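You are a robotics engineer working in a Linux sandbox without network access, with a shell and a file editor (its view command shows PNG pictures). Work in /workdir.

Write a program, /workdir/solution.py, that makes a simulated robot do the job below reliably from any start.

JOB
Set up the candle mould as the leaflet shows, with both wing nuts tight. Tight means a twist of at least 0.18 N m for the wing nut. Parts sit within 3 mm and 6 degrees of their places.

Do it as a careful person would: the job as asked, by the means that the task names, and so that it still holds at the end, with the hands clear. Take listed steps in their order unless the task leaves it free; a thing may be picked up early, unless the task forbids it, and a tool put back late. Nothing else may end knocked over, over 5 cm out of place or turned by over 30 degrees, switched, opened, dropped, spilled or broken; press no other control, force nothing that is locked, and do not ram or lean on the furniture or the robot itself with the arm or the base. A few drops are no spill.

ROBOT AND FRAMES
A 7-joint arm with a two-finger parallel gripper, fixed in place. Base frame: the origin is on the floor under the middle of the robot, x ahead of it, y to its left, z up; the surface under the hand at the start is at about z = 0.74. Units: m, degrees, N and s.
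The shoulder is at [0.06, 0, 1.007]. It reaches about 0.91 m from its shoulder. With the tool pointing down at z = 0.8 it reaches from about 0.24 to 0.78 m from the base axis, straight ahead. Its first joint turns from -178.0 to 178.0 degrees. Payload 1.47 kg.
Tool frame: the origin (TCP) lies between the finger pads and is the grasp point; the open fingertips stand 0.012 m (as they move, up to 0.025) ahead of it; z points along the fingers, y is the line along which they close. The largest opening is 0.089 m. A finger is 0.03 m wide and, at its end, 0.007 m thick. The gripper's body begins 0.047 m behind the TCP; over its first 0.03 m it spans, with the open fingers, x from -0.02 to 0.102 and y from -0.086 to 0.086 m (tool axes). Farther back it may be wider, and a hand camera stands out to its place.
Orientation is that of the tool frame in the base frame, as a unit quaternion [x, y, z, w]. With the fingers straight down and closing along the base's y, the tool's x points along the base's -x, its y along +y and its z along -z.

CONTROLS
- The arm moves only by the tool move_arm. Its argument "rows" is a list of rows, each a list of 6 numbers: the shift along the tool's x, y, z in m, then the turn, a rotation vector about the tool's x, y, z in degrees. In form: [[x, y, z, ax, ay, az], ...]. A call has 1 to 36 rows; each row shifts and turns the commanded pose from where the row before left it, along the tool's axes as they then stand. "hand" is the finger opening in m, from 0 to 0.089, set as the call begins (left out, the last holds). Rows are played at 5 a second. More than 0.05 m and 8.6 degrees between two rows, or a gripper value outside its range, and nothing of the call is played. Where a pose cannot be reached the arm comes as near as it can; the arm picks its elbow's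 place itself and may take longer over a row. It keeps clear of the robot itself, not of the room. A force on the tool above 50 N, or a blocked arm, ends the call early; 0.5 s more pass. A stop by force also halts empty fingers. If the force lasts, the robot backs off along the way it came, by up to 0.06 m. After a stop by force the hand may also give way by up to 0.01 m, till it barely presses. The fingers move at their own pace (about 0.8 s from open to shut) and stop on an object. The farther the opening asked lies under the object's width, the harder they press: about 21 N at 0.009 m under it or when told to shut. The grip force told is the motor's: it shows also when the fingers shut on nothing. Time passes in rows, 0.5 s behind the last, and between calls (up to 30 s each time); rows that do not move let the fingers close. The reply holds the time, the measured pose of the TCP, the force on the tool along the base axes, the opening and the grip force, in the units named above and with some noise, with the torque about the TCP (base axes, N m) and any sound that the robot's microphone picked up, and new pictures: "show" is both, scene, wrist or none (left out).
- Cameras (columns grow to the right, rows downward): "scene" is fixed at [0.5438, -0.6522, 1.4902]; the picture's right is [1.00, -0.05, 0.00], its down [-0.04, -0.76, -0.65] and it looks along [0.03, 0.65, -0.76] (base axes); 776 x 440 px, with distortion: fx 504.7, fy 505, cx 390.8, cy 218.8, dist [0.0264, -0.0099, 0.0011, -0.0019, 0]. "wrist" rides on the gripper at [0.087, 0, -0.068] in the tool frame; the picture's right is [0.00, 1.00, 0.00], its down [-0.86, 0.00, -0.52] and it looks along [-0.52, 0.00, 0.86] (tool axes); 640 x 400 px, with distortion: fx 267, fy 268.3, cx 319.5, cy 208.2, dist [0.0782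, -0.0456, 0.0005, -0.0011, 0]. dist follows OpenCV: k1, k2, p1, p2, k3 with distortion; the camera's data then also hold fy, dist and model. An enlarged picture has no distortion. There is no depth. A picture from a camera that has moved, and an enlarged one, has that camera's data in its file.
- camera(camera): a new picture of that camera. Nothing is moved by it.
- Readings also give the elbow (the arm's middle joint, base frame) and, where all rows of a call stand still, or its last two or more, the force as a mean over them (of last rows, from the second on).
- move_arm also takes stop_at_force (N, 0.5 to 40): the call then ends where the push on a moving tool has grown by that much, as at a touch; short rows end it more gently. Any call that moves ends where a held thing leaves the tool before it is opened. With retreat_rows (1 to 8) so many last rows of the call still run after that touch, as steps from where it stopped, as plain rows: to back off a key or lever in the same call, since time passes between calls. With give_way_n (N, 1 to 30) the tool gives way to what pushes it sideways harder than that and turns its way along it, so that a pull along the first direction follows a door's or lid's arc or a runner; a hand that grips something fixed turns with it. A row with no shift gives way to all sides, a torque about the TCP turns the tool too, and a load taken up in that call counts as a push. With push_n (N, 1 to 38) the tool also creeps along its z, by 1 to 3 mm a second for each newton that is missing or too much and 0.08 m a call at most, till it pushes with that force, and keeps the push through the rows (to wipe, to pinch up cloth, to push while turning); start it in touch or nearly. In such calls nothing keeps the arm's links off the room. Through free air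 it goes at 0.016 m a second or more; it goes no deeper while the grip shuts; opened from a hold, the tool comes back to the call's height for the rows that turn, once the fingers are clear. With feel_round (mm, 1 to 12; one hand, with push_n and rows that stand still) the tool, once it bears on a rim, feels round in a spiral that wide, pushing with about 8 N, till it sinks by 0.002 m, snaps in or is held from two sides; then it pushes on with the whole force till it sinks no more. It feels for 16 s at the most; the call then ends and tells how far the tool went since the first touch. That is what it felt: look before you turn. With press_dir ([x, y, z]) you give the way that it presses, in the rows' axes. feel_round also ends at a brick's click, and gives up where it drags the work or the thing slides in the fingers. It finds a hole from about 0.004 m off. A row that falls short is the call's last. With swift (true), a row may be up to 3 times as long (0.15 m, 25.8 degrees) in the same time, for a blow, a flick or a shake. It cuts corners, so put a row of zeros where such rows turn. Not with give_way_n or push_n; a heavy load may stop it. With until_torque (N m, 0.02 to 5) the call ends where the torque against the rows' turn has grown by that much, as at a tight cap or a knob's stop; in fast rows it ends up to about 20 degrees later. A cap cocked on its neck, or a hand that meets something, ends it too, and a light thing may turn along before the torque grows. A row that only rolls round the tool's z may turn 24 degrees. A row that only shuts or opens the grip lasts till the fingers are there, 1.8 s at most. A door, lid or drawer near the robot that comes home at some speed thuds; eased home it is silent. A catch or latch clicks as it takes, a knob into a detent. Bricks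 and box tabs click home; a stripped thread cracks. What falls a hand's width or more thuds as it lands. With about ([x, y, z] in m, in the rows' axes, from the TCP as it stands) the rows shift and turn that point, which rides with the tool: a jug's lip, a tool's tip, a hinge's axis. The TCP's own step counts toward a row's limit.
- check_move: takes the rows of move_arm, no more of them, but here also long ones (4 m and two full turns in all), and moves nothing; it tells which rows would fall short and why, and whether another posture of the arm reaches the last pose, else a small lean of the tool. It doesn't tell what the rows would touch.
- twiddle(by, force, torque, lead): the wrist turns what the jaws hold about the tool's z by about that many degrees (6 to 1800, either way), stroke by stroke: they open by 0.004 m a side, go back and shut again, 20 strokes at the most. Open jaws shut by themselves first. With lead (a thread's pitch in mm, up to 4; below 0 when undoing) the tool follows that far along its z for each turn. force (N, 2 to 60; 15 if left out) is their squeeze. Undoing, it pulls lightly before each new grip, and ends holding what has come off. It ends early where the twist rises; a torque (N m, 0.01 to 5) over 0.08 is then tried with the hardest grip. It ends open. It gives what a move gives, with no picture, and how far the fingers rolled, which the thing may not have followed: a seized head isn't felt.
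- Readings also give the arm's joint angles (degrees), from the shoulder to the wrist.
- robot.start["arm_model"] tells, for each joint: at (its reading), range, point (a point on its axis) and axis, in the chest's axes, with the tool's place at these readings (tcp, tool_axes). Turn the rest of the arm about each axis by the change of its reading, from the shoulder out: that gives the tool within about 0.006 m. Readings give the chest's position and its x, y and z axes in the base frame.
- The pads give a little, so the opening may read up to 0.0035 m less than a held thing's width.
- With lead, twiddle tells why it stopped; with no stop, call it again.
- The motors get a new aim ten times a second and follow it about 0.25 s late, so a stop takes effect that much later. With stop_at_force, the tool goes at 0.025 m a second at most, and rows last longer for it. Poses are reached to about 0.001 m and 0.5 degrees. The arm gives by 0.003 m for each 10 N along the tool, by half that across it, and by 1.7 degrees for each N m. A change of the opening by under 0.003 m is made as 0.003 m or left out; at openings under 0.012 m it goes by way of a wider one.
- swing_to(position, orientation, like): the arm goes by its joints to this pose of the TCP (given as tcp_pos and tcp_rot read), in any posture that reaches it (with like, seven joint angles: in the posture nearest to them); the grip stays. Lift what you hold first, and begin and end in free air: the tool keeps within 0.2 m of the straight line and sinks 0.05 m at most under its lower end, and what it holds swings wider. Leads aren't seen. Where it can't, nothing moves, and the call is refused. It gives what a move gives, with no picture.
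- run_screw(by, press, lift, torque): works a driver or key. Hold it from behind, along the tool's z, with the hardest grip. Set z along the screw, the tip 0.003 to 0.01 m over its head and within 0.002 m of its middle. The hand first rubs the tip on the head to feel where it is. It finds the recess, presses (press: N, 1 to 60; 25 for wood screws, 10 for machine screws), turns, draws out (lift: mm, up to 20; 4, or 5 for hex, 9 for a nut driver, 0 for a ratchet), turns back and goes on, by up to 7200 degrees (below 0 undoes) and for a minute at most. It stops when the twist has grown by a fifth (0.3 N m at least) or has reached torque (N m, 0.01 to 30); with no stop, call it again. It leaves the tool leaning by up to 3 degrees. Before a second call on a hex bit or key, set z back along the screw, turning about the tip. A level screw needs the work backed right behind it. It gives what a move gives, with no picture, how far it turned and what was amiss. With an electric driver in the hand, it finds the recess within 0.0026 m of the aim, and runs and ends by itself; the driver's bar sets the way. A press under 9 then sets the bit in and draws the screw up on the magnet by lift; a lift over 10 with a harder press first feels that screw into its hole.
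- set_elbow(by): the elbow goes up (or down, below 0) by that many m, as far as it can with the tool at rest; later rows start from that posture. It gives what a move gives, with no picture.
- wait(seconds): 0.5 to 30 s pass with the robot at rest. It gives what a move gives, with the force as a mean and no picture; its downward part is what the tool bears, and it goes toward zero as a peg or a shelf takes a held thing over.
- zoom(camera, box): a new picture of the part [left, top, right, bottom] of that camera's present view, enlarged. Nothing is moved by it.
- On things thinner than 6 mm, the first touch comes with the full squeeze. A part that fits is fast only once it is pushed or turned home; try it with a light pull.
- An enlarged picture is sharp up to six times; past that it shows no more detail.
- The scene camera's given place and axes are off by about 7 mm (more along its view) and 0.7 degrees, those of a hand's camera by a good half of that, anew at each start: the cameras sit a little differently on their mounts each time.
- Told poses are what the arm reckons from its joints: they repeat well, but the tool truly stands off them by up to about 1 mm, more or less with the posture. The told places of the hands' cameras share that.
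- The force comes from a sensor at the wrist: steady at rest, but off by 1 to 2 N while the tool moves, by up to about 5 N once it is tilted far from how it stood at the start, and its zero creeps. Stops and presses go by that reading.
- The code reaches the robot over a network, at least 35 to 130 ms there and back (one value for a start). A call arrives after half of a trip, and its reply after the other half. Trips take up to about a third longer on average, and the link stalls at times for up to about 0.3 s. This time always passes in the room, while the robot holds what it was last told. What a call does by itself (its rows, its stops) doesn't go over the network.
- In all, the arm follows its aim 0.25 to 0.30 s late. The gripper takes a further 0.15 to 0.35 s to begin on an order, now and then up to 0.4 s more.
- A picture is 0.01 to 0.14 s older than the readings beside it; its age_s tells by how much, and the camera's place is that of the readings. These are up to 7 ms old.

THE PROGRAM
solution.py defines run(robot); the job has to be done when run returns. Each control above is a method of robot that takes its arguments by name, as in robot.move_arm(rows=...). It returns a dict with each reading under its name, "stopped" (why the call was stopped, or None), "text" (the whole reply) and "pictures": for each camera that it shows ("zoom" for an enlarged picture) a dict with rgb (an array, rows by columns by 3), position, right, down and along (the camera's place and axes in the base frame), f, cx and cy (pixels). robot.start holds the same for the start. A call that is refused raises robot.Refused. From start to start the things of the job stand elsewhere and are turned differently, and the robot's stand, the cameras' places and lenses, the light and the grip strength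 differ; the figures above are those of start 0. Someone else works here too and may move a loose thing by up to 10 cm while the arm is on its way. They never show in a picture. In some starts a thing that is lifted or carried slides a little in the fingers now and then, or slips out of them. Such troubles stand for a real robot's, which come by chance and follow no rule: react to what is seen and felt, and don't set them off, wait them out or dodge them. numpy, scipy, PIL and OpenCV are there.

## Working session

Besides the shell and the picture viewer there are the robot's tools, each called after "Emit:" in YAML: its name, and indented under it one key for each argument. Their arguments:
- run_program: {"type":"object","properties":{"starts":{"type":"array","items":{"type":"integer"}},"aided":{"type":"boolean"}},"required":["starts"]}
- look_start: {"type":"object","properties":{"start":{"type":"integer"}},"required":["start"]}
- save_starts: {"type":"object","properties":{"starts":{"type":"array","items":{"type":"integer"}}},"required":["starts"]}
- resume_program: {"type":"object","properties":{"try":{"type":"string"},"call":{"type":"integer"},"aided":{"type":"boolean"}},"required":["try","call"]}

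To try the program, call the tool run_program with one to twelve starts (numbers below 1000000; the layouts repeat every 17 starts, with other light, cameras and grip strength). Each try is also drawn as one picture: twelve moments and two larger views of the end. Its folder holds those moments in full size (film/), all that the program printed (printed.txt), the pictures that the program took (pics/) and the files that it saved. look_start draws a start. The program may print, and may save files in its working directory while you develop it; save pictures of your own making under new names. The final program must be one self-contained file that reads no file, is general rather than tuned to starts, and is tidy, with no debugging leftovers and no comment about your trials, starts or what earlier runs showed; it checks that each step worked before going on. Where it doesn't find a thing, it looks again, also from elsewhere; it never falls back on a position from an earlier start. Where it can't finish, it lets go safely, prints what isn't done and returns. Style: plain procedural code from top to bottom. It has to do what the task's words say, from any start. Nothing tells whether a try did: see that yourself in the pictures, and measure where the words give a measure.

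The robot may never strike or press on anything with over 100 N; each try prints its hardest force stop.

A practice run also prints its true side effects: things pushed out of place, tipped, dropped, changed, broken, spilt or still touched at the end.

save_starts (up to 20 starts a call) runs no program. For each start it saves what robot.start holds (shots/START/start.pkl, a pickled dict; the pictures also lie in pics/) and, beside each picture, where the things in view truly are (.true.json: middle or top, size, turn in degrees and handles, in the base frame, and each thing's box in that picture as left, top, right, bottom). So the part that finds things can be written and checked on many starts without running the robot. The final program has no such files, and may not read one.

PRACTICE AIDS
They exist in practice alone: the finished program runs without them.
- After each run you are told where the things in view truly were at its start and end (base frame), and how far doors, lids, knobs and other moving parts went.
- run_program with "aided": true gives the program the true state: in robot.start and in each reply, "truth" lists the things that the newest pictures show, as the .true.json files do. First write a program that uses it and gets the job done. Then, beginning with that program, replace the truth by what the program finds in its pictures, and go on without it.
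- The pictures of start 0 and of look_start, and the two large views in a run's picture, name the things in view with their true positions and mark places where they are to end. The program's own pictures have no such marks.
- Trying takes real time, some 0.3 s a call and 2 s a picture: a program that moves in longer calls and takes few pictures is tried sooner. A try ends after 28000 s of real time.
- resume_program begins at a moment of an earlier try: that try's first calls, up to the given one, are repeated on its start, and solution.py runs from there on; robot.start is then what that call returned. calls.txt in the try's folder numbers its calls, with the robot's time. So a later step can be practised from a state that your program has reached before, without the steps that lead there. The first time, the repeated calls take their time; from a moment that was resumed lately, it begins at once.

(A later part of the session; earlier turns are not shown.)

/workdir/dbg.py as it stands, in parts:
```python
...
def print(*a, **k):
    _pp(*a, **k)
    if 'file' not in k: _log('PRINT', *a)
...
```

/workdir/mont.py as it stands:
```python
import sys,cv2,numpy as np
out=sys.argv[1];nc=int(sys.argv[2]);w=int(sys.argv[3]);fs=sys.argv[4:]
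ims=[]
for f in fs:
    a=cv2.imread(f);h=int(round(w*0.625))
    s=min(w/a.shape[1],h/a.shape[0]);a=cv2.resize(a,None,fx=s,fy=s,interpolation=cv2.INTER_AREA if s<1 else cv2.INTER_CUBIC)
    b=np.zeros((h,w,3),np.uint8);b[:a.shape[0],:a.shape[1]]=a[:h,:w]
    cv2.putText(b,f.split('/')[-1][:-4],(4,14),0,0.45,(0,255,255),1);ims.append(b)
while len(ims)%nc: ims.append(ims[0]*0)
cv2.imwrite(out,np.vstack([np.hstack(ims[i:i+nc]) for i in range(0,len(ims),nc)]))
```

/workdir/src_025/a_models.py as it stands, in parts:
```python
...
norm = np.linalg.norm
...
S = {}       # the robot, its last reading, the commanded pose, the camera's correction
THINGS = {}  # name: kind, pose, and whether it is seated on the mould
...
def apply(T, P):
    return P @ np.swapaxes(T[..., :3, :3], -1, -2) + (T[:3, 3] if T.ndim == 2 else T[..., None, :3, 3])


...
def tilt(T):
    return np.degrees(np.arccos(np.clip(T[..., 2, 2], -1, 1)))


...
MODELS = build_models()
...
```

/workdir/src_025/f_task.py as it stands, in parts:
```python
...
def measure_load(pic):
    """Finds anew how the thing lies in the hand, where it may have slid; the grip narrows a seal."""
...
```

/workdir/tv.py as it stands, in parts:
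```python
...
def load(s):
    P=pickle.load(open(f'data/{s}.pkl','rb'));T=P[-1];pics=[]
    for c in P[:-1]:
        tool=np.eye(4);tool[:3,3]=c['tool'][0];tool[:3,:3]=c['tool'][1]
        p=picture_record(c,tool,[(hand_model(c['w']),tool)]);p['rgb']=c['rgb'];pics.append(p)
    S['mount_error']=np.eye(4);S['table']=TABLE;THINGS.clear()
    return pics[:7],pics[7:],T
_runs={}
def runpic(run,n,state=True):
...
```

```bash
cd /workdir && cat dbg.py torture.py tv.py lg.sh tq.sh; ls runs | tail -30
```

```text
# ================= debugging wrapper (not part of the final program)
import pickle as _pk, time as _tm, traceback as _tb, os as _os
np.set_printoptions(suppress=True, precision=2, linewidth=200)
_TR = [None]; _L = open('log.txt', 'w'); _N = [0, 0]; _PICS = []; _depth = [0]
def _log(*a):
    print(f"{_N[1]:4d} {S.get('reply', {}).get('time', 0):6.1f}", '  ' * _depth[0], *a, file=_L, flush=True)
def _fmt(a):
    if isinstance(a, np.ndarray) and a.shape == (4, 4): return f"T{(a[:3,3]*1e3).round(1)} tilt{tilt(a):.1f} yaw{np.degrees(np.arctan2(a[1,0],a[0,0])):.1f}"
    if isinstance(a, np.ndarray): return str((a * 1e3).round(1)) if a.size < 5 else 'arr'
    if isinstance(a, dict):
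        return ('pic%d' % a['n']) if 'image' in a else str({k: (round(float(v), 3)) for k, v in a.items() if k in ('cost', 'total', 'final', 'width', 'skew', 'heading')})
    if isinstance(a, (list, tuple)): return '[' + ' '.join(_fmt(b) for b in a[:4]) + ']'
    if isinstance(a, (float, np.floating)): return f'{a:.4f}'
    return str(a)
def _wrap(name, after=None, enter=True):
    f = globals()[name]
    def g(*a, **k):
        if enter: _log('>', name, *map(_fmt, a))
        _depth[0] += enter
        try: r = f(*a, **k)
        finally: _depth[0] -= enter
        if after: _log('<', name, *([] if enter else map(_fmt, a)), '=', _fmt(r), after(r, *a))
        return r
    globals()[name] = g
def _state(*a):
    r = S['reply']
    return f"z{S['tool'][2,3]*1e3:.1f} err{((S['tool']-S['aim'])[:3,3]*1e3).round(1)} F{r['ft_force']} w{S['width']} g{r['grip_force']} J{[int(v) for v in r['joint angles']]}"
_pr = picture_record
def picture_record(view, tool, riders):
    p = _pr(view, tool, riders); p['n'] = _N[0]; _N[0] += 1; p['draw'] = view['rgb'][:, :, ::-1].copy()
    _os.makedirs('v', exist_ok=True); cv2.imwrite(f"v/{p['n']:03d}.jpg", p['draw'])
    _PICS.append(dict(n=p['n'], view={k: (cv2.imencode('.png', v)[1] if k == 'rgb' else v) for k, v in view.items()}, tool=tool, width=S['width'], held=S['held'] and dict(S['held']), things={k: dict(t) for k, t in THINGS.items()}, mount=S['mount_error'], table=S['table'], truth=_TR[0], call=_N[1]))
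    return p
def _draw(pic, kind, pose, col, covers=[]):
    for u in visible_edges(pic, MODELS[kind], pose, covers)[1]: pic['draw'][int(round(u[1])), int(round(u[0]))] = col
    cv2.imwrite(f"v/{pic['n']:03d}.jpg", pic['draw'], [cv2.IMWRITE_JPEG_QUALITY, 92])
_fit = fit; _last = [None]
def fit(pics, kind, pose, *a, **k):
    r = _fit(pics, kind, pose, *a, **k); _last[0] = (pics, kind, pose, *r); return r
def _showfit(*a):
    pics, kind, p0, p1, share = _last[0]
    _draw(pics[-1], kind, p1, (0, 255, 255) if share > SEEN else (0, 0, 255), [])
    return f"pic{pics[-1]['n']} share {share:.2f} d{((p1-p0)[:3,3]*1e3).round(1)} r{rotvec(p1@inv(p0)).round(1)} {_fmt(p1)}"
def _truth(name):
    key = name.split()[-1]
    return ' TRUE ' + ' '.join(f"{(np.array(t['centre'])*1e3).round(0)}" for t in (_TR[0] or []) if key in t['name'] and 'centre' in t)
_rf = refresh
def refresh(name, pics, play, span):
    r = _rf(name, pics, play, span); _log('refresh', name, _showfit()); return r
_wrap('measure_load', lambda r, pic: _showfit() + (f" held {(S['held']['pose'][:3,3]*1e3).round(1)} vs plan {((S['held']['pose']-inv(S['held']['grip']['pose']))[:3,3]*1e3).round(1)} {rotvec(S['held']['pose']@S['held']['grip']['pose']).round(1)}"), False)
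_wrap('inspect', lambda r, name, p: _showfit() + (' -> ' + _fmt(THINGS[name]['pose']) if r else '') + _truth(name), False); _wrap('see_nut', _showfit)
for _n in ('sink', 'set_hand', 'travel'): _wrap(_n, _state, False)
for _n in ('pick', 'run_down', 'tighten'): _wrap(_n, lambda *a: '')
_wrap('look_over', lambda r, name: _fmt(list(seat_error(name))) if THINGS[name]['pose'] is not None else '', False)
_wrap('centre_on_stud', _showfit, False)
_wrap('find_base', lambda *a: f"{_fmt(THINGS['base']['pose'])} mount {((apply(S['mount_error'],LENS)-LENS)*1e3).round(1)} {rotvec(S['mount_error'])}")
_pp = print
def print(*a, **k):
    _pp(*a, **k)
    if 'file' not in k: _log('PRINT', *a)
_wrap('hints', lambda *a: '', False)
for _n in ('insert', 'set_down', 'seek', 'press', 'put_aside', 'recover', 'unwind'): _wrap(_n)
_run = run
def run(robot):
    class R:
        start = robot.start; Refused = robot.Refused
        def __getattr__(self, n):
            def call(**k):
                _N[1] += 1; r = getattr(robot, n)(**k)
                if r.get('truth'): _TR[0] = r['truth']
                extra = [l for l in r['text'].split('\n') if 'sound' in l or 'out of reach' in l or 'heard' in l or 'left the' in l]
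                if n == 'set_elbow': _log('elbow', k, r['joint angles'], r['elbow'])
                if extra or (r.get('stopped') and 'stop_at_force' not in k): _log('!!', r.get('stopped'), extra)
                if k.get('until_torque') or (n == 'move_arm' and len(k['rows']) == 3 and abs(k['rows'][1][5]) < 1e-3 and abs(k['rows'][0][5]) > 0.3 and abs(k['rows'][0][2]) < 1e-4 and 'hand' not in k and abs(k['rows'][0][5]) < 5.5): _log('tq', r['torque'], r['ft_force'], r['gripper_width'], r['joint angles'][6])
                return r
            return call
    t = _tm.process_time()
    try: _run(R())
    except Exception: _tb.print_exc(); _log(_tb.format_exc())
    print('calls', _N[1], 'pics', _N[0], 'cpu', int(_tm.process_time() - t), 'time', S['reply']['time'], [n for n, t in THINGS.items() if t['onto'] and not t['done']], [THINGS[n]['tight'] for n in NUTS])
    _pk.dump(_PICS, open('pics.pkl', 'wb'))


# ================= practice only: opens the hand on the way, to exercise the recovery
_gl = glide; _dropped = {}; _rng = [None]
def glide(path, **o):
    h = S['held']
    if _rng[0] is None: _rng[0] = np.random.default_rng(int(abs(S['lens']['f']) * 1e4) % 100000)
    if h and len(path) > 8 and not h.get('rolled'):
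        h['rolled'] = True
        if _rng[0].random() < _P.get(h['name'].split()[-1], 0) and sum(_dropped.values()) < _MAX and not _dropped.get(h['name']):
            _dropped[h['name']] = 1
            k = int(_rng[0].integers(1, len(path) - 3))
            follow(list(path[:k])); follow(list(path[k:k + 4]), hand=min(0.088, S['width'] + 0.012))
            _log('TORTURE', h['name'], k, len(path), _fmt(S['tool']))
            follow([S['aim']] * 2, hand=squeeze_for(h['grip']['width'])); check_grip()
            path = path[k + 3:]
    return _gl(path, **o)
def fasten(names):
    for n in names: THINGS[n]['tight'] = 2
import pickle,sys,time
exec(''.join(open(f'src/{n}.py').read() for n in 'a_models b_vision c_motion d_plan e_seek f_task'.split()))
np.set_printoptions(suppress=True,precision=3,linewidth=200)
def load(s):
    P=pickle.load(open(f'data/{s}.pkl','rb'));T=P[-1];pics=[]
    for c in P[:-1]:
        tool=np.eye(4);tool[:3,3]=c['tool'][0];tool[:3,:3]=c['tool'][1]
        p=picture_record(c,tool,[(hand_model(c['w']),tool)]);p['rgb']=c['rgb'];pics.append(p)
    S['mount_error']=np.eye(4);S['table']=TABLE;THINGS.clear()
    return pics[:7],pics[7:],T
_runs={}
def runpic(run,n,state=True):
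    if run not in _runs: _runs[run]=pickle.load(open(f'runs/{run}/pics.pkl','rb'))
    c=_runs[run][n];v=dict(c['view']);v['rgb']=cv2.imdecode(v['rgb'],1)
    if state:
        list_things()
        for k,t in c['things'].items(): THINGS[k].update(t)
        S.update(mount_error=c['mount'],table=c['table'],held=c['held'],width=c['width'],tool=c['tool'],aim=c['tool'])
    r=[(hand_model(c['width']),c['tool'])]
    if c['held']: r.append((MODELS[c['things'][c['held']['name']]['kind']],c['tool']@c['held']['pose']))
    p=picture_record(v,c['tool'],r);p['rgb']=v['rgb'];p['truth']=c.get('truth');return p
def overlay(pics,items,out,nc=3,covers=[]):
    ims=[]
    for p in pics:
        a=p['rgb'][:,:,::-1].copy()
        for kind,pose in items:
            for u in visible_edges(p,MODELS[kind],pose,covers)[1]: a[int(round(u[1])),int(round(u[0]))]=(0,255,255)
        ims.append(a)
    while len(ims)%nc: ims.append(ims[0]*0)
    cv2.imwrite(out,np.vstack([np.hstack(ims[i:i+nc]) for i in range(0,len(ims),nc)]))
def yaw(T): return np.degrees(np.arctan2(T[1,0],T[0,0]))
def fmt(a): return f"T{(a[:3,3]*1e3).round(1)} tilt{tilt(a):.1f} yaw{yaw(a):.1f}"
grep -E "^ *[0-9]+ +[0-9.]+ " runs/$1/log.txt | grep "${2:-> pick\|PRINT\|!!\|> seek\|inspect\|hints\|TORT\|> put_aside\|> set_down\|unwind}" | sed "s/'skew': 0.0, //; s/'width': //; s/the commanded pose.*//; s/ d\[.*->/ ->/" | cut -c1-${3:-170}
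grep " tq \|< see_nut\|tighten\|!!\|run_down" $1 | tr -d '[],' | awk '{ if ($3=="tq") {printf "%d:%s/%.1f ", $NF,$6,$10*1000} else if ($3=="!!") {printf "!! "} else {print ""; print $1,$3,$4,$5,$6,$7,$8,$9,$10} }' | sed 's/:0\./:./g' | grep -v '^$' | cut -c1-1200
016_start114
016_start115
016_start116
016_start117
016_start118
017_start119
018_start0
019_start0
020_start0
021_start0
022_start120
022_start121
022_start122
022_start123
023_start124
023_start125
023_start126
023_start127
023_start128
023_start129
024_start127
025_start127
026_start130
026_start131
026_start132
026_start133
026_start134
026_start135
026_start136
026_start137
```

```bash
cd /workdir && grep -n "pic3[5-9]\|pic4[0-4]\|PRINT\|TORT" runs/026_start135/log.txt | cut -c1-260 | head -40; python mont.py /tmp/m.png 2 1280 runs/026_start135/v/039.jpg runs/026_start135/v/040.jpg runs/026_start133/v/045.jpg runs/026_start133/v/046.jpg
```

```text
102: 102  198.8  refresh base pic35 share 0.88 d[ 0.  -0.1 -0.1] r[0. 0. 0.] T[604.9  50.2 739.6] tilt0.1 yaw-90.0
103: 102  198.8  refresh six-sided seal pic35 share 0.75 d[0.1 0.6 1.4] r[ 3.  -0.5 -0. ] T[605.  -17.2 757. ] tilt3.0 yaw30.0
104: 102  198.8  refresh six-sided seal pic35 share 0.75 d[0.  0.1 0. ] r[ 0.1 -0.   0. ] T[605.  -17.1 757. ] tilt3.0 yaw30.0
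108: 108  207.8  refresh base pic36 share 0.90 d[-0.2  0.  -0. ] r[0. 0. 0.] T[604.7  50.3 739.6] tilt0.1 yaw-89.9
109: 108  207.8  refresh six-sided seal pic36 share 0.77 d[ 0.2 -0.6 -1.7] r[-3.   0.7 -0.2] T[605.1 -17.7 755.3] tilt0.4 yaw29.8
110: 108  207.8  refresh six-sided seal pic36 share 0.77 d[ 0.  -0.1 -0.1] r[-0.2 -0.  -0. ] T[605.1 -17.8 755.2] tilt0.4 yaw29.8
114: 111  214.5    refresh block pic37 share 0.92 d[-0.  -0.3 -0. ] r[ 0.  -0.  -0.1] T[597.  301.3 739.7] tilt0.0 yaw73.5
115: 112  214.5    refresh six-sided pin pic38 share 0.91 d[0.1 0.  0. ] r[-0.   0.2 -0. ] T[611.4 349.3 743.8] tilt0.1 yaw73.5
116: 112  214.5    refresh six-sided pin pic38 share 0.91 d[0.  0.  0.1] r[-0.  0. -0.] T[611.4 349.3 743.9] tilt0.1 yaw73.5
122: 118  226.1    < measure_load pic39 = True pic39 share 0.73 d[-0.   0.  -0.5] r[-0.5 -0.2  0.1] T[611.3 -30.2 811.4] tilt14.6 yaw-28.5 held [13.1 -0.2 98.6] vs plan [13.1 -0.2 -1. ] [ 0.6 14.5 -1.1]
123: 118  226.1    refresh six-sided seal pic39 share 0.64 d[-0.3 -0.7 -0.1] r[-0. -0.  0.] T[604.8 -18.5 755.1] tilt0.4 yaw29.9
124: 120  228.4    < measure_load pic40 = True pic40 share 0.70 d[-0.2  0.3 -0.3] r[0.2 0.1 0.1] T[604.8 -16.6 791. ] tilt0.8 yaw-30.3 held [ 11.7  -0.3 104.3] vs plan [11.7 -0.3  4.7] [ 0.6 13.9 -1.2]
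125: 120  228.4    refresh six-sided seal pic40 share 0.64 d[ 0. -0. -0.] r[-0. -0.  0.] T[604.8 -18.5 755.1] tilt0.4 yaw29.9
129: 126  240.5  refresh six-sided seal pic41 share 0.64 d[-0.2  0.7  0.1] r[-0. -0.  0.] T[604.6 -17.8 755.2] tilt0.4 yaw29.9
130: 126  240.5  refresh six-sided pin pic41 share 0.17 d[-0.3 -0.1  0.3] r[-0.2  0.4 -0. ] T[604.4 -17.9 768.6] tilt0.8 yaw-30.1
133: 128  243.7  refresh six-sided seal pic42 share 0.71 d[-0.3  0.3  0.1] r[ 0.  -0.   0.1] T[604.3 -17.4 755.4] tilt0.4 yaw30.0
134: 128  243.7  refresh six-sided pin pic42 share 0.31 d[ 1.5 -3.5  0.5] r[-2.7 -1.7 -0.1] T[605.9 -20.9 768.8] tilt3.1 yaw-30.1
136: 128  243.7  PRINT trying again: the six-sided pin is not where it was put
142: 134  258.2      < hints [pic43 pic44 pic45] six-sided pin arr = [[508.2   9.6 740.1] [648.1  56.7 753. ] [637.2 -94.3 739.8] [511.2 -28.3 739.8]] 
249: 258  532.2  PRINT giving up: the six-sided pin lies where the hand cannot take it
251: 260  536.8  PRINT not in place: six-sided pin, round tube, square tube, six-sided tube, bridge, first nut, second nut - not tight: first nut, second nut
252: 260  536.8  PRINT calls 260 pics 91 cpu 77 time 536.8 ['round tube', 'square tube', 'six-sided pin', 'six-sided tube', 'bridge', 'first nut', 'second nut'] [0, 0]
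```

View /tmp/m.png

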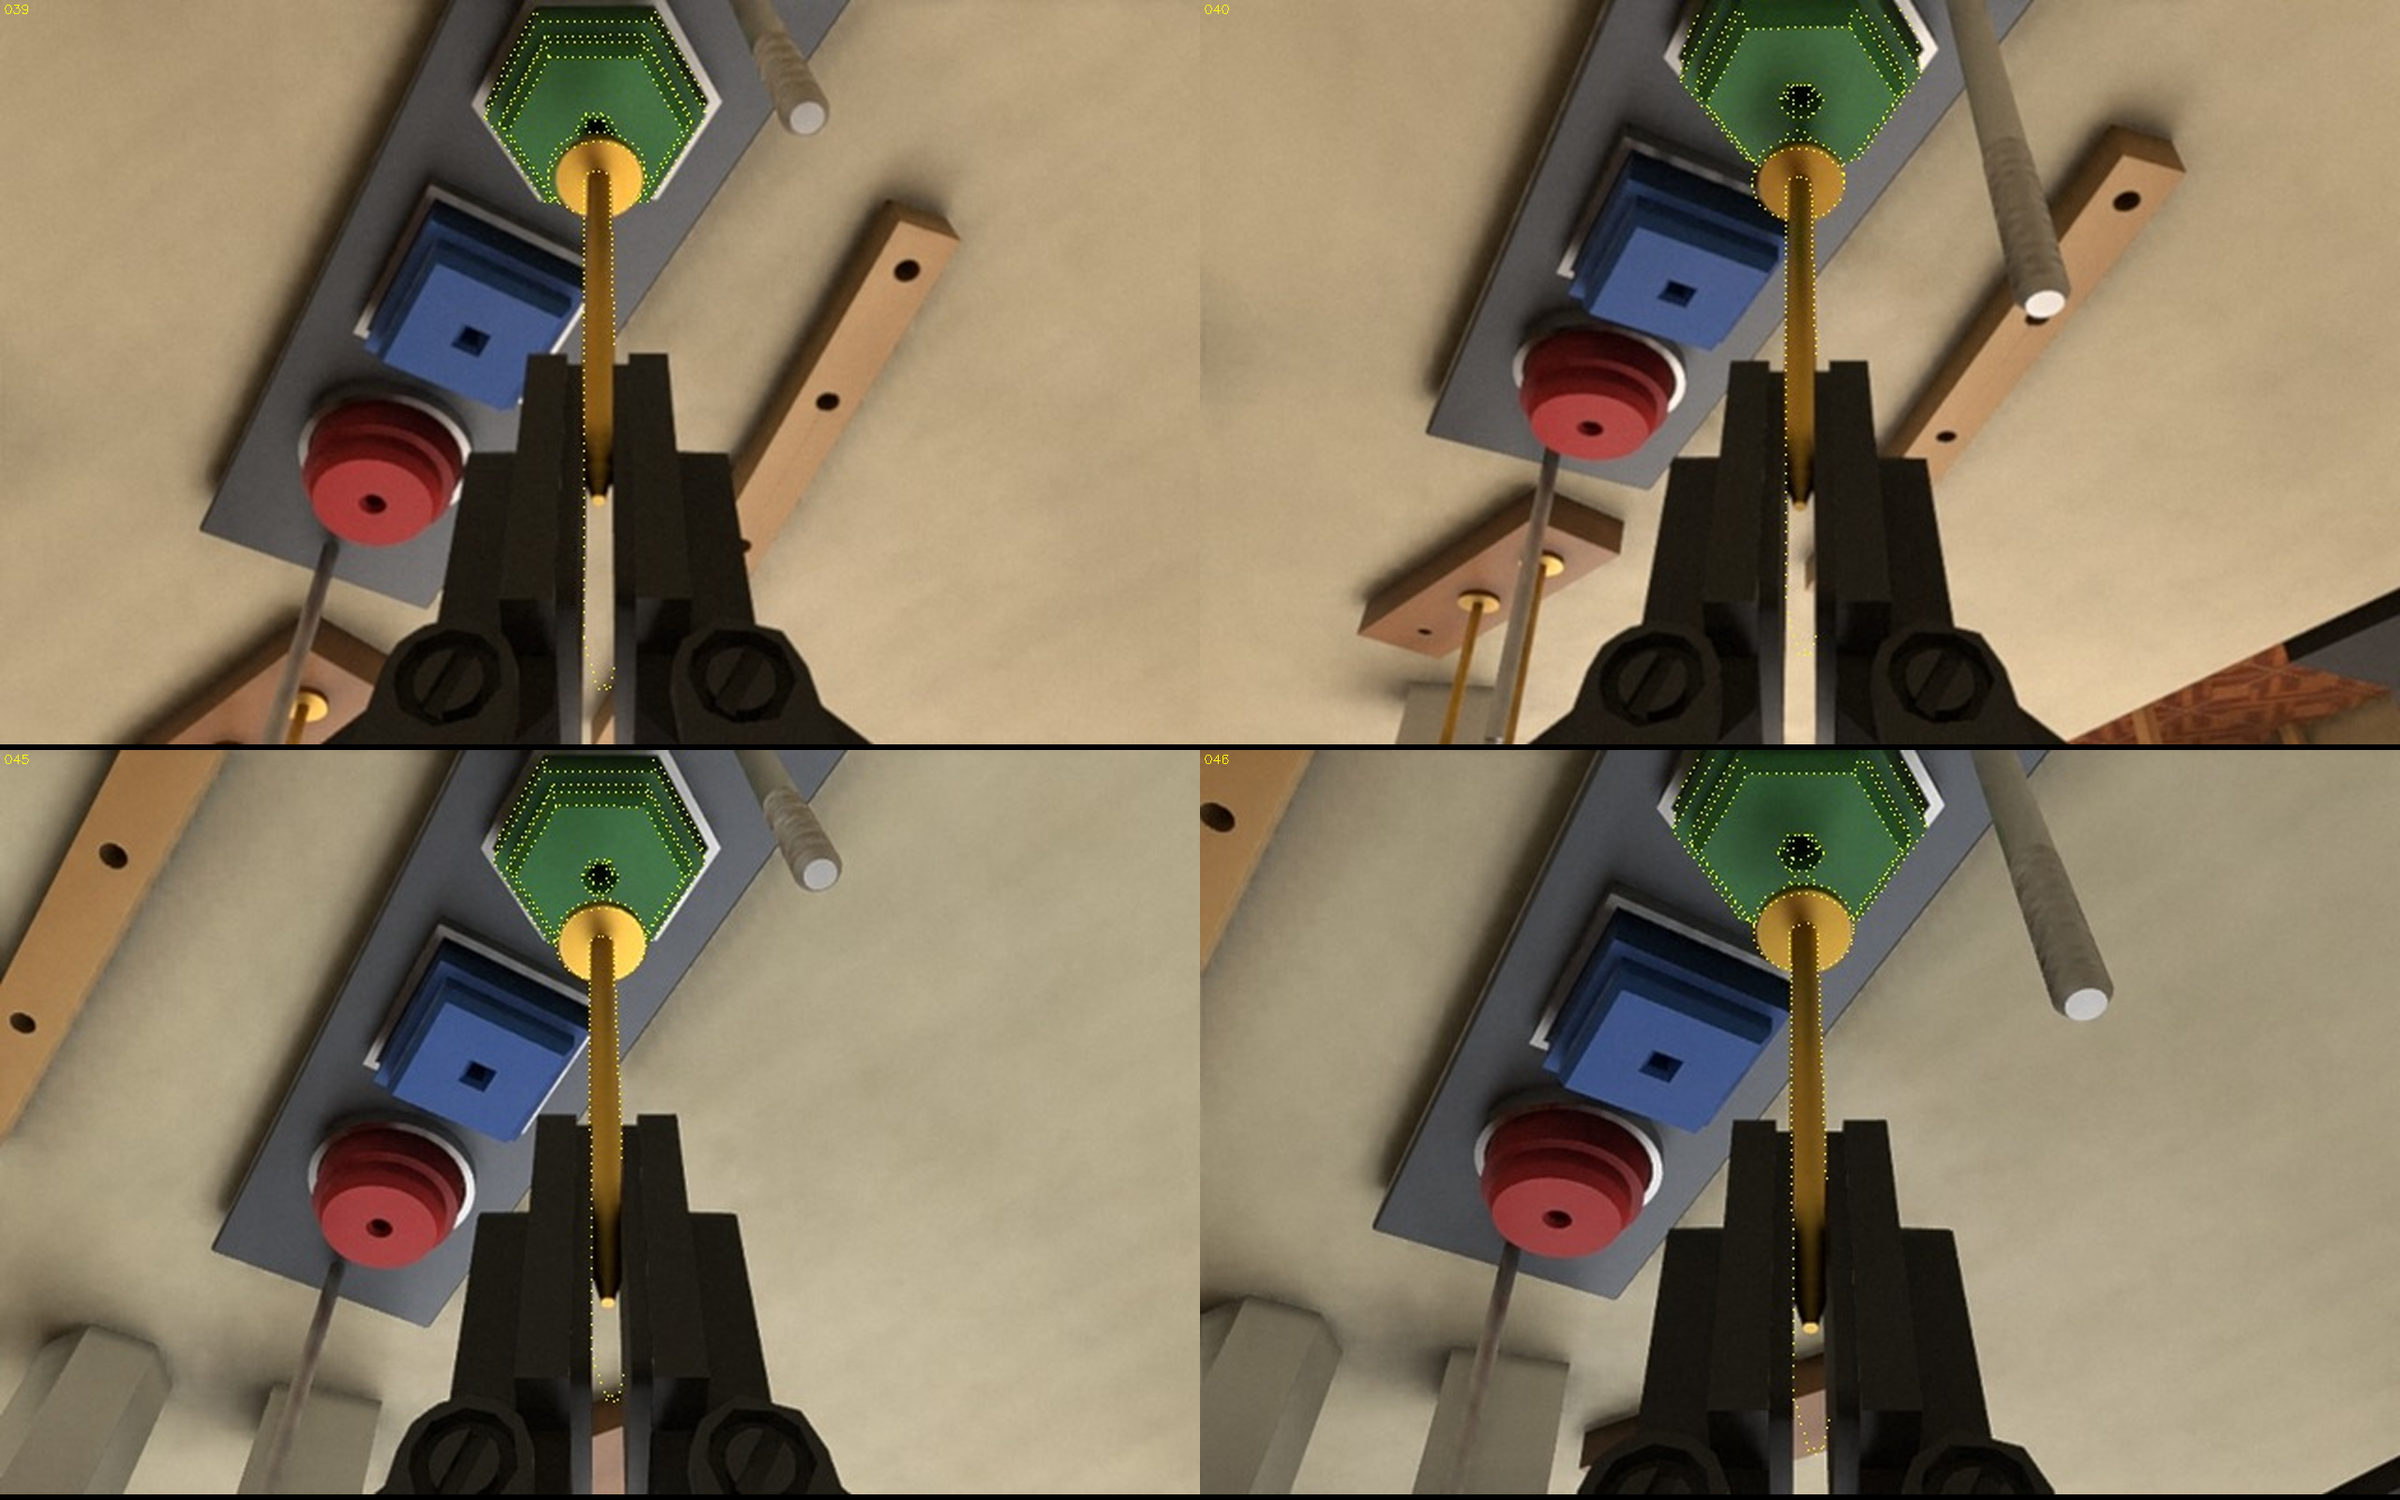

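```bash
cd /workdir && cat slides.py; python - <<'E'
from tv import *
p=runpic('026_start135',39)
for t in p['truth']:
    if 'pin' in t['name']: print(t)
print(p['rgb'].shape,p['f'])
E
```

```text
import sys,re,glob
for f in sorted(sum([glob.glob(f'runs/{a}*/log.txt') for a in sys.argv[1:]],[])):
    cur=''
    for l in open(f):
        m=re.search(r'> (insert|set_down|pick) (.*?)( T| \{)',l)
        if m and m.group(1)=='pick': cur=m.group(2)
        m=re.search(r'measure_load (\w+) = (\w+) \w+ share ([\d.]+).*vs plan \[(.*?)\] \[(.*?)\]',l)
        if m:
            d=[float(x) for x in m.group(4).split()];r=[float(x) for x in m.group(5).split()]
            if max(map(abs,d))>2.0 or max(map(abs,r))>3.5 or float(m.group(3))<0.55: print(f[5:17],cur,m.group(1),m.group(2),m.group(3),d,r)
{'name': 'wick pin', 'centre': [0.605, -0.019, 0.844], 'size': [0.018, 0.018, 0.106], 'yaw': -23.0, 'tilt': 0, 'foot_top_z': [0.791, 0.898]}
{'name': 'wick pin', 'centre': [0.598, 0.302, 0.797], 'size': [0.018, 0.018, 0.106], 'yaw': 73.0, 'tilt': 0, 'foot_top_z': [0.744, 0.85]}
{'name': 'wick pin', 'centre': [0.583, 0.254, 0.797], 'size': [0.018, 0.018, 0.106], 'yaw': 73.0, 'tilt': 0, 'foot_top_z': [0.744, 0.85]}
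{'name': 'pin block', 'centre': [0.598, 0.302, 0.748], 'size': [0.15, 0.044, 0.016], 'yaw': -107.0, 'tilt': 0, 'foot_top_z': [0.74, 0.756]}
(397, 640, 3) 501.8
```

```bash
cd /workdir && cat > t8.py <<'E'
from tv import *
import glob,os
def held_pics(pref):
    for d in sorted(sum([glob.glob(f'runs/{a}*/pics.pkl') for a in pref],[])):
        run=d.split('/')[1]
        P=pickle.load(open(d,'rb'))
        for c in P:
            if c['held'] and c['truth']: yield run,c['n']
        import tv; tv._runs.clear()
def err(p,kind,pose):
    m=MODELS[kind];V=apply(pose,m['V']);c=apply(pose,m['middle'])
    key=kind.split()[-1]
    ts=[t for t in p['truth'] if key in t['name'] and 'block' not in t['name'] and 'centre' in t]
    if not ts: return None,None
    t=min(ts,key=lambda t:norm(np.array(t['centre'])-c))
    return (c-t['centre'])*1e3,tilt(pose)-t.get('tilt',0)
if __name__=='__main__':
    for run,n in held_pics(sys.argv[2:]):
        p=runpic(run,n);kind=THINGS[S['held']['name']]['kind']
        if sys.argv[1] not in kind: continue
        S['held']=dict(S['held']);p0=S['held']['pose'].copy()
        e0=err(p,kind,p['tool']@p0)
        t=time.time();ok=measure_load(p);t=time.time()-t
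        e=err(p,kind,p['tool']@S['held']['pose'])
        if e[0] is not None: print(run[4:],n,kind,ok,'noted',e0[0].round(1),round(e0[1],1),'fit',e[0].round(1),round(e[1],1),f'{t:.1f}s')
E
python t8.py pin 023 026
```

```text
start127 32 pin True noted [0.  0.2 0.4] -0.4 fit [-0.6 -0.3 -0.1] 0.2 0.1s
start127 33 pin True noted [-0.4 -0.9  0.4] 0.6 fit [ 0.1 -0.9  0.5] 0.7 0.1s
start127 37 pin True noted [0.3 0.6 0.8] 0.1 fit [ 0.2 -0.4  0.8] 0.8 0.1s
start127 38 pin True noted [ 0.4 -0.2  0.7] -0.7 fit [ 0.3 -0.2  1. ] -0.5 0.1s
start127 42 pin True noted [0.3 0.3 0.6] 0.1 fit [ 0.8 -0.2  0.5] 0.4 0.1s
start127 43 pin True noted [ 0.4 -0.8  0. ] -0.6 fit [ 0.4 -0.4  0. ] -0.9 0.1s
start128 33 pin True noted [-0.2 -0.4 -0.1] 0.3 fit [-0.6 -0.4 -1.1] 0.4 0.1s
start128 34 pin True noted [-0.7  0.2 -1.4] -0.4 fit [ 0.   0.1 -0.5] -0.5 0.1s
start128 38 pin True noted [ 0.2 -0.1 -0.2] 0.1 fit [ 0.1 -0.5 -0.6] 0.3 0.1s
start128 39 pin True noted [-0.6 -0.2 -0.8] 0.3 fit [-0.3 -0.1 -0.6] 0.5 0.1s
start128 43 pin True noted [-0.2 -0.2 -0.9] 0.5 fit [-0.4 -0.8 -0.9] 0.4 0.1s
start128 44 pin True noted [-0.7 -1.  -0.7] 0.2 fit [-0.6 -0.5 -0.4] 0.2 0.1s
start129 33 pin True noted [ 0.6 -0.2  0.4] 0.2 fit [ 0.4 -0.4  0.7] 0.4 0.1s
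start129 34 pin True noted [ 0.3 -0.4  0.4] 0.4 fit [ 0.4 -0.6  0.5] 0.4 0.1s
start129 38 pin True noted [ 0.  -0.4  0.6] 0.3 fit [-0.5 -0.3 -0.2] 0.2 0.1s
start129 39 pin True noted [-1.1  0.1 -0.6] -0.7 fit [-0.1 -0.2  0.4] -0.5 0.1s
start129 43 pin True noted [ 0.   0.6 -0.5] 0.2 fit [-0.1  0.  -0.1] 0.3 0.1s
start129 44 pin True noted [0.7 0.3 0.5] 0.3 fit [1.  0.5 0.5] 0.4 0.1s
start130 33 pin True noted [-0.2  0.6  0.1] 0.6 fit [-0.6  0.7  0.4] 0.5 0.1s
start130 34 pin True noted [-0.3  0.3  0.1] 0.2 fit [-0.   0.5  0.7] 0.3 0.1s
start130 38 pin True noted [-0.1 -0.5 -0. ] 0.2 fit [-0.4 -0.2 -0.7] 0.1 0.1s
start130 39 pin True noted [-0.5  0.5 -0.3] 0.1 fit [0.5 0.2 0.7] 0.6 0.1s
start130 43 pin True noted [-0.2  1.   0.4] -0.6 fit [-0.3  0.6  0.6] -0.4 0.1s
start130 44 pin True noted [-0.3  0.2  0.8] -0.4 fit [0.2 0.4 0.8] -0.3 0.1s
start130 56 pin True noted [0.4 0.  1.9] 0.2 fit [0.3 0.3 1.1] 0.6 0.1s
start130 57 pin True noted [-0.3 -0.5  1.4] 0.5 fit [-0.2 -0.8  1.3] 0.4 0.1s
start131 34 pin True noted [-0.7  1.1 -0.4] 0.3 fit [-0.   1.3  0.1] 0.4 0.1s
start131 35 pin True noted [0.2 0.4 0.4] 0.4 fit [0.2 0.4 0.5] 1.2 0.1s
start131 39 pin True noted [-0.6  1.3  0.4] 0.5 fit [-0.6  0.5  0. ] 0.4 0.1s
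start131 40 pin True noted [-0.8  0.5 -0.4] 0.6 fit [0.2 0.6 0.7] 1.6 0.1s
start131 44 pin True noted [-0.8  1.3  0.1] -0.5 fit [-0.8  0.6  0.9] -0.5 0.1s
start131 45 pin True noted [-0.7  0.8  1.2] 0.5 fit [-1.   0.4  2. ] 0.5 0.1s
start131 57 pin True noted [-0.   1.4  2.9] 0.3 fit [-0.4  1.3  1.9] 0.5 0.1s
start131 58 pin True noted [-1.1  0.8  1.4] 0.5 fit [-0.2  1.4  1.9] 1.1 0.1s
start132 32 pin True noted [ 1.1  0.  -0.1] 0.2 fit [ 0.   0.5 -0.6] 0.6 0.1s
start132 33 pin True noted [-0.1  0.2  0.7] -0.6 fit [0.5 0.2 1.2] -0.6 0.1s
start132 37 pin True noted [ 0.3 -0.1  0.6] 0.3 fit [-0.5  0.2  0.6] 0.6 0.1s
start132 38 pin True noted [-0.2  0.3  1. ] -0.7 fit [ 0.  -0.2  0.7] -0.5 0.1s
start132 42 pin True noted [0.  0.2 0.8] -0.2 fit [-0.4  0.5  0.6] 0.2 0.1s
start132 43 pin True noted [ 0.4 -0.2  0.8] -0.3 fit [ 0.3 -0.1  1. ] -0.3 0.1s
start132 55 pin True noted [0.7 0.2 2. ] -0.4 fit [-0.   0.5  0.9] -0.4 0.1s
start132 56 pin True noted [0.7 1.1 0.6] -0.3 fit [0.5 0.4 0.5] -0.1 0.1s
start133 45 pin True noted [ 0.6 -0.7 13.6] 0.3 fit [-0.7  1.1  8.1] 8.5 0.6s
start133 46 pin True noted [-0.5  0.5  8.2] -7.7 fit [-1.2  1.7  8.1] -5.6 0.1s
start133 47 pin True noted [0.3 0.3 7.4] -11.7 fit [-0.3  1.3  8. ] -10.8 0.1s
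start133 48 pin True noted [ 0.1 -0.2  8. ] -12.8 fit [-0.9  1.   7.6] -9.5 0.1s
start133 49 pin True noted [-0.  -1.2  6.7] -13.8 fit [-1.2  0.8  3.1] -4.7 0.7s
start133 50 pin True noted [-0.3  1.4  2.5] -4.7 fit [-0.2  1.   2.7] -4.3 0.1s
start133 54 pin True noted [ 0.5 -0.2  0.7] -0.4 fit [-0.3 -0.4  0.2] -0.5 0.1s
start133 55 pin True noted [-0.1  0.1 -0.1] -0.7 fit [0.7 0.2 0.4] -0.2 0.1s
start133 59 pin True noted [-0.4  0.2 -0.2] 0.2 fit [-0.5  0.2 -0.4] 0.6 0.1s
start133 60 pin True noted [-0.   0.8 -0.4] 0.2 fit [-0.2  0.9 -0.2] 0.4 0.1s
start133 72 pin True noted [ 0.4 -0.5  2.4] 0.1 fit [-0.3 -0.3  1.1] 0.9 0.1s
start133 73 pin True noted [ 0.1 -0.3  0.9] -0.9 fit [-0.2 -0.   0.5] -0.5 0.1s
start134 32 pin True noted [-0.3 -0.3 -0.3] 0.4 fit [-0.  -0.6  0.2] 0.6 0.1s
start134 33 pin True noted [-0.2 -0.6  1. ] 0.6 fit [ 0.  -0.6  0.8] 0.4 0.1s
start134 37 pin True noted [-0.8 -1.   0.4] 0.3 fit [-0.7 -0.4  0. ] 0.6 0.1s
start134 38 pin True noted [-0.5  0.   0.5] 0.3 fit [-0.6 -0.   0.4] 0.2 0.1s
start134 42 pin True noted [-0.6 -1.3 -0.4] 0.4 fit [-1.1 -0.6 -0.1] 0.3 0.1s
start134 43 pin True noted [-0.8  0.   1. ] -0.8 fit [-0.7 -0.3  0.5] -0.8 0.1s
start134 58 pin True noted [ 0.5 -1.2 16.4] -0.7 fit [ 0.4 -1.  11.1] 6.8 0.6s
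start134 59 pin True noted [ 0.7 -3.2 10.6] -7.3 fit [ 0.5 -3.2  9.5] -6.1 0.1s
start134 60 pin True noted [ 1.  -3.9  9. ] -8.7 fit [ 0.  -1.8  8.8] -5.3 0.1s
start134 61 pin True noted [ 0.8 -3.8  8.1] -8.1 fit [ 0.3 -1.6  8. ] -5.7 0.1s
start134 62 pin True noted [ 0.9 -3.5  7.2] -9.7 fit [ 0.5 -2.1  1.9] 0.5 0.7s
start134 65 pin True noted [ 0.1 -1.8  4.7] -0.7 fit [ 0.2 -1.2  3.2] -0.6 0.1s
start134 66 pin True noted [ 0.4 -1.5  3.1] -1.5 fit [ 0.2 -1.   2.4] -1.8 0.1s
start135 39 pin True noted [-0.2  0.7 20.6] 0.6 fit [-0.5  0.3 18.7] 14.6 0.6s
start135 40 pin True noted [ 1.3 -3.2 18.1] -13.8 fit [ 0.3 -1.2 13. ] -13.2 0.6s
start135 83 pin True noted [-1.   0.  -0.1] 0.1 fit [-0.5 -0.6 -0.4] 0.3 0.1s
start135 84 pin True noted [-0.5 -0.5 -0.4] 0.3 fit [ 0.2 -0.5  0.5] 0.8 0.1s
start135 88 pin True noted [ 0.2 -0.4 -0.9] 0.2 fit [ 0.5 -0.3 -0.5] 0.5 0.1s
start135 89 pin True noted [ 0.5  0.8 -0.2] 0.3 fit [0.4 0.9 0.3] 0.3 0.1s
start136 33 pin True noted [-0.1  0.6 -0.2] 0.1 fit [-0.2  0.9 -0.1] 0.4 0.1s
start136 34 pin True noted [-0.1  1.1 -0.2] 0.1 fit [ 0.   1.  -0.3] 0.3 0.1s
start136 38 pin True noted [-0.2  0.4  0. ] 0.1 fit [-0.4 -0.1 -1. ] 0.2 0.1s
start136 39 pin True noted [-0.3 -0.6 -0.4] -0.7 fit [-0.1 -0.2 -0. ] -0.5 0.1s
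start136 43 pin True noted [ 0.  -0.2 -0. ] 0.1 fit [ 0.2 -0.2  0.2] 0.3 0.1s
start136 44 pin True noted [ 0.2 -0.  -0.2] 0.3 fit [ 0.4 -0.2  0.4] 0.3 0.1s
start136 56 pin True noted [ 0.4 -0.7  2. ] 0.3 fit [ 0.2 -0.6  0.6] 0.7 0.1s
start136 57 pin True noted [ 0.4 -0.9  1. ] 0.1 fit [ 0.2 -0.3  0.4] 0.2 0.1s
start136 60 pin True noted [-0.5  0.8  1.9] 0.1 fit [0.2 1.2 1.4] 0.6 0.1s
start136 61 pin True noted [0.9 0.3 0.8] -0.7 fit [0.3 0.1 0. ] -0.4 0.1s
start136 81 pin True noted [0.6 0.5 2.1] 0.2 fit [ 0.8 -0.2  0.1] 0.3 0.1s
start136 82 pin True noted [ 0.4  0.1 -0.2] 0.3 fit [ 0.6 -0.  -0. ] 0.2 0.1s
start137 35 pin True noted [ 0.   0.8 -1.1] 0.3 fit [-0.6  0.9 -1.6] 0.4 0.1s
start137 36 pin True noted [-0.4  0.8 -0.5] -0.5 fit [0.5 0.6 0.5] 0.1 0.1s
start137 40 pin True noted [ 0.3  0.8 -0.2] 0.1 fit [ 0.1 -0.3 -0.7] 0.4 0.1s
start137 41 pin True noted [-0.8 -0.7 -0.7] 0.2 fit [-0.8  0.2  0.1] 0.4 0.1s
start137 45 pin True noted [-0.2  0.1  0. ] -0.4 fit [-0.5  0.9 -0.4] -0.3 0.1s
start137 46 pin True noted [-0.6  1.2 -0.4] 0.2 fit [-0.6  1.   0. ] 0.4 0.1s
```

```bash
cd /workdir && for d in runs/02[2-6]*; do grep -H "TORTURE\|slipped" $d/log.txt 2>/dev/null | awk -v d=$(basename $d) '{ if ($0 ~ /TORTURE/) t=1; else { if (!t) {sub(/.*again:/,""); print d, $0}; t=0 } }'; done; python t8.py '' 023 026 | grep -v " pin " | awk '{print}' > /tmp/held.txt; python - <<'E'
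import re
for l in open('/tmp/held.txt'):
    v=[[float(x) for x in s.split()] for s in re.findall(r'\[(.*?)\]',l)]
    if max(map(abs,v[0]))>2.2 or max(map(abs,v[1]))>1.6 or 'False' in l: print(l.strip())
E
wc -l /tmp/held.txt
```

```text
022_start121  the second nut slipped out of the fingers
022_start122  the round seal slipped out of the fingers
023_start124 runs/023_start124/log.txt:    raise RuntimeError(f'the {name} slipped out of the fingers')
023_start124 runs/023_start124/log.txt:RuntimeError: the square seal slipped out of the fingers
023_start125 runs/023_start125/log.txt:    raise RuntimeError(f'the {name} slipped out of the fingers')
023_start125 runs/023_start125/log.txt:RuntimeError: the six-sided seal slipped out of the fingers
023_start126 runs/023_start126/log.txt:    raise RuntimeError(f'the {name} slipped out of the fingers')
023_start126 runs/023_start126/log.txt:RuntimeError: the round seal slipped out of the fingers
023_start129 runs/023_start129/log.txt:    raise RuntimeError(f'the {name} slipped out of the fingers')
023_start129 runs/023_start129/log.txt:RuntimeError: the second nut slipped out of the fingers
025_start127 runs/025_start127/log.txt:  23  468.4  PRINT the second nut slipped out of the fingers
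026_start133  the square seal slipped out of the fingers
026_start133  the round seal slipped out of the fingers
026_start134  the first nut slipped out of the fingers
start125 18 square seal True noted [-1.3  0.2  0. ] 0.1 fit [-2.1  0.5 -0.7] 1.3 0.1s
start127 26 six-sided seal True noted [ 0.7 -0.3  1.1] -1.9 fit [ 0.8 -1.7 -1.1] -0.6 0.1s
start127 27 six-sided seal True noted [ 0.6 -2.  -1.6] 0.3 fit [ 0.7 -1.9 -1.1] 0.4 0.8s
start127 58 bridge True noted [0.8 0.4 2.9] -4.9 fit [ 0.7  0.2 -0.1] -1.6 0.1s
start128 29 six-sided seal True noted [-0.  -1.6 -0.6] -0.8 fit [ 0.1 -1.7 -0.9] -0.8 0.1s
start128 47 six-sided tube True noted [0.2 0.6 2.1] 0.1 fit [ 0.1  1.8 -1.6] 2.5 0.1s
start128 48 six-sided tube True noted [ 0.1  1.6 -1.9] -1.9 fit [-0.3  1.3 -2. ] -2.0 0.1s
start129 28 six-sided seal True noted [ 0.5 -0.4  0.1] 0.4 fit [ 0.1 -1.7 -1.2] 1.1 0.1s
start129 47 square tube True noted [ 0.6 -0.3  6.1] -0.6 fit [ 0.7 -0.6 -0.8] -0.1 1.0s
start129 51 round tube True noted [-0.2  0.2  6.1] -1.6 fit [-0.2  0.2  0.2] -0.6 0.1s
start130 27 six-sided seal True noted [ 0.3 -0.3 -0.1] 0.2 fit [ 0.1 -1.8 -0.9] 0.8 0.1s
start131 18 square seal True noted [-1.   0.8  1.1] 0.2 fit [-2.2 -0.   0.2] 0.5 0.1s
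start131 19 square seal True noted [-2.8  0.4 -0.4] -0.9 fit [-2.2  0.6 -0.1] -0.8 0.1s
start132 27 six-sided seal True noted [-0.2 -0.1  0.3] 0.2 fit [-0.6 -1.8 -0.7] 0.9 0.1s
start134 27 six-sided seal True noted [ 0.3 -0.6  0.1] 0.3 fit [ 0.1 -2.2 -0.5] 0.7 0.1s
start134 28 six-sided seal True noted [-0.1 -2.8 -0.7] -0.6 fit [-0.2 -2.2 -0.6] -0.8 0.1s
start135 19 square seal True noted [-1.9  0.2 -1.1] -0.9 fit [-1.8  0.1 -1.2] -0.8 0.1s
start135 23 round seal True noted [-0.2 -0.2  3.1] 0.2 fit [ 0.3 -0.   0.5] 0.4 0.1s
start136 28 six-sided seal True noted [-0.1  0.1 -0.6] 0.2 fit [ 0.1 -1.9 -1.4] 0.6 0.1s
start137 19 square seal True noted [-2.1  0.4 -1.8] -0.7 fit [-1.9  0.7 -1.4] -0.8 0.1s
168 /tmp/held.txt
```

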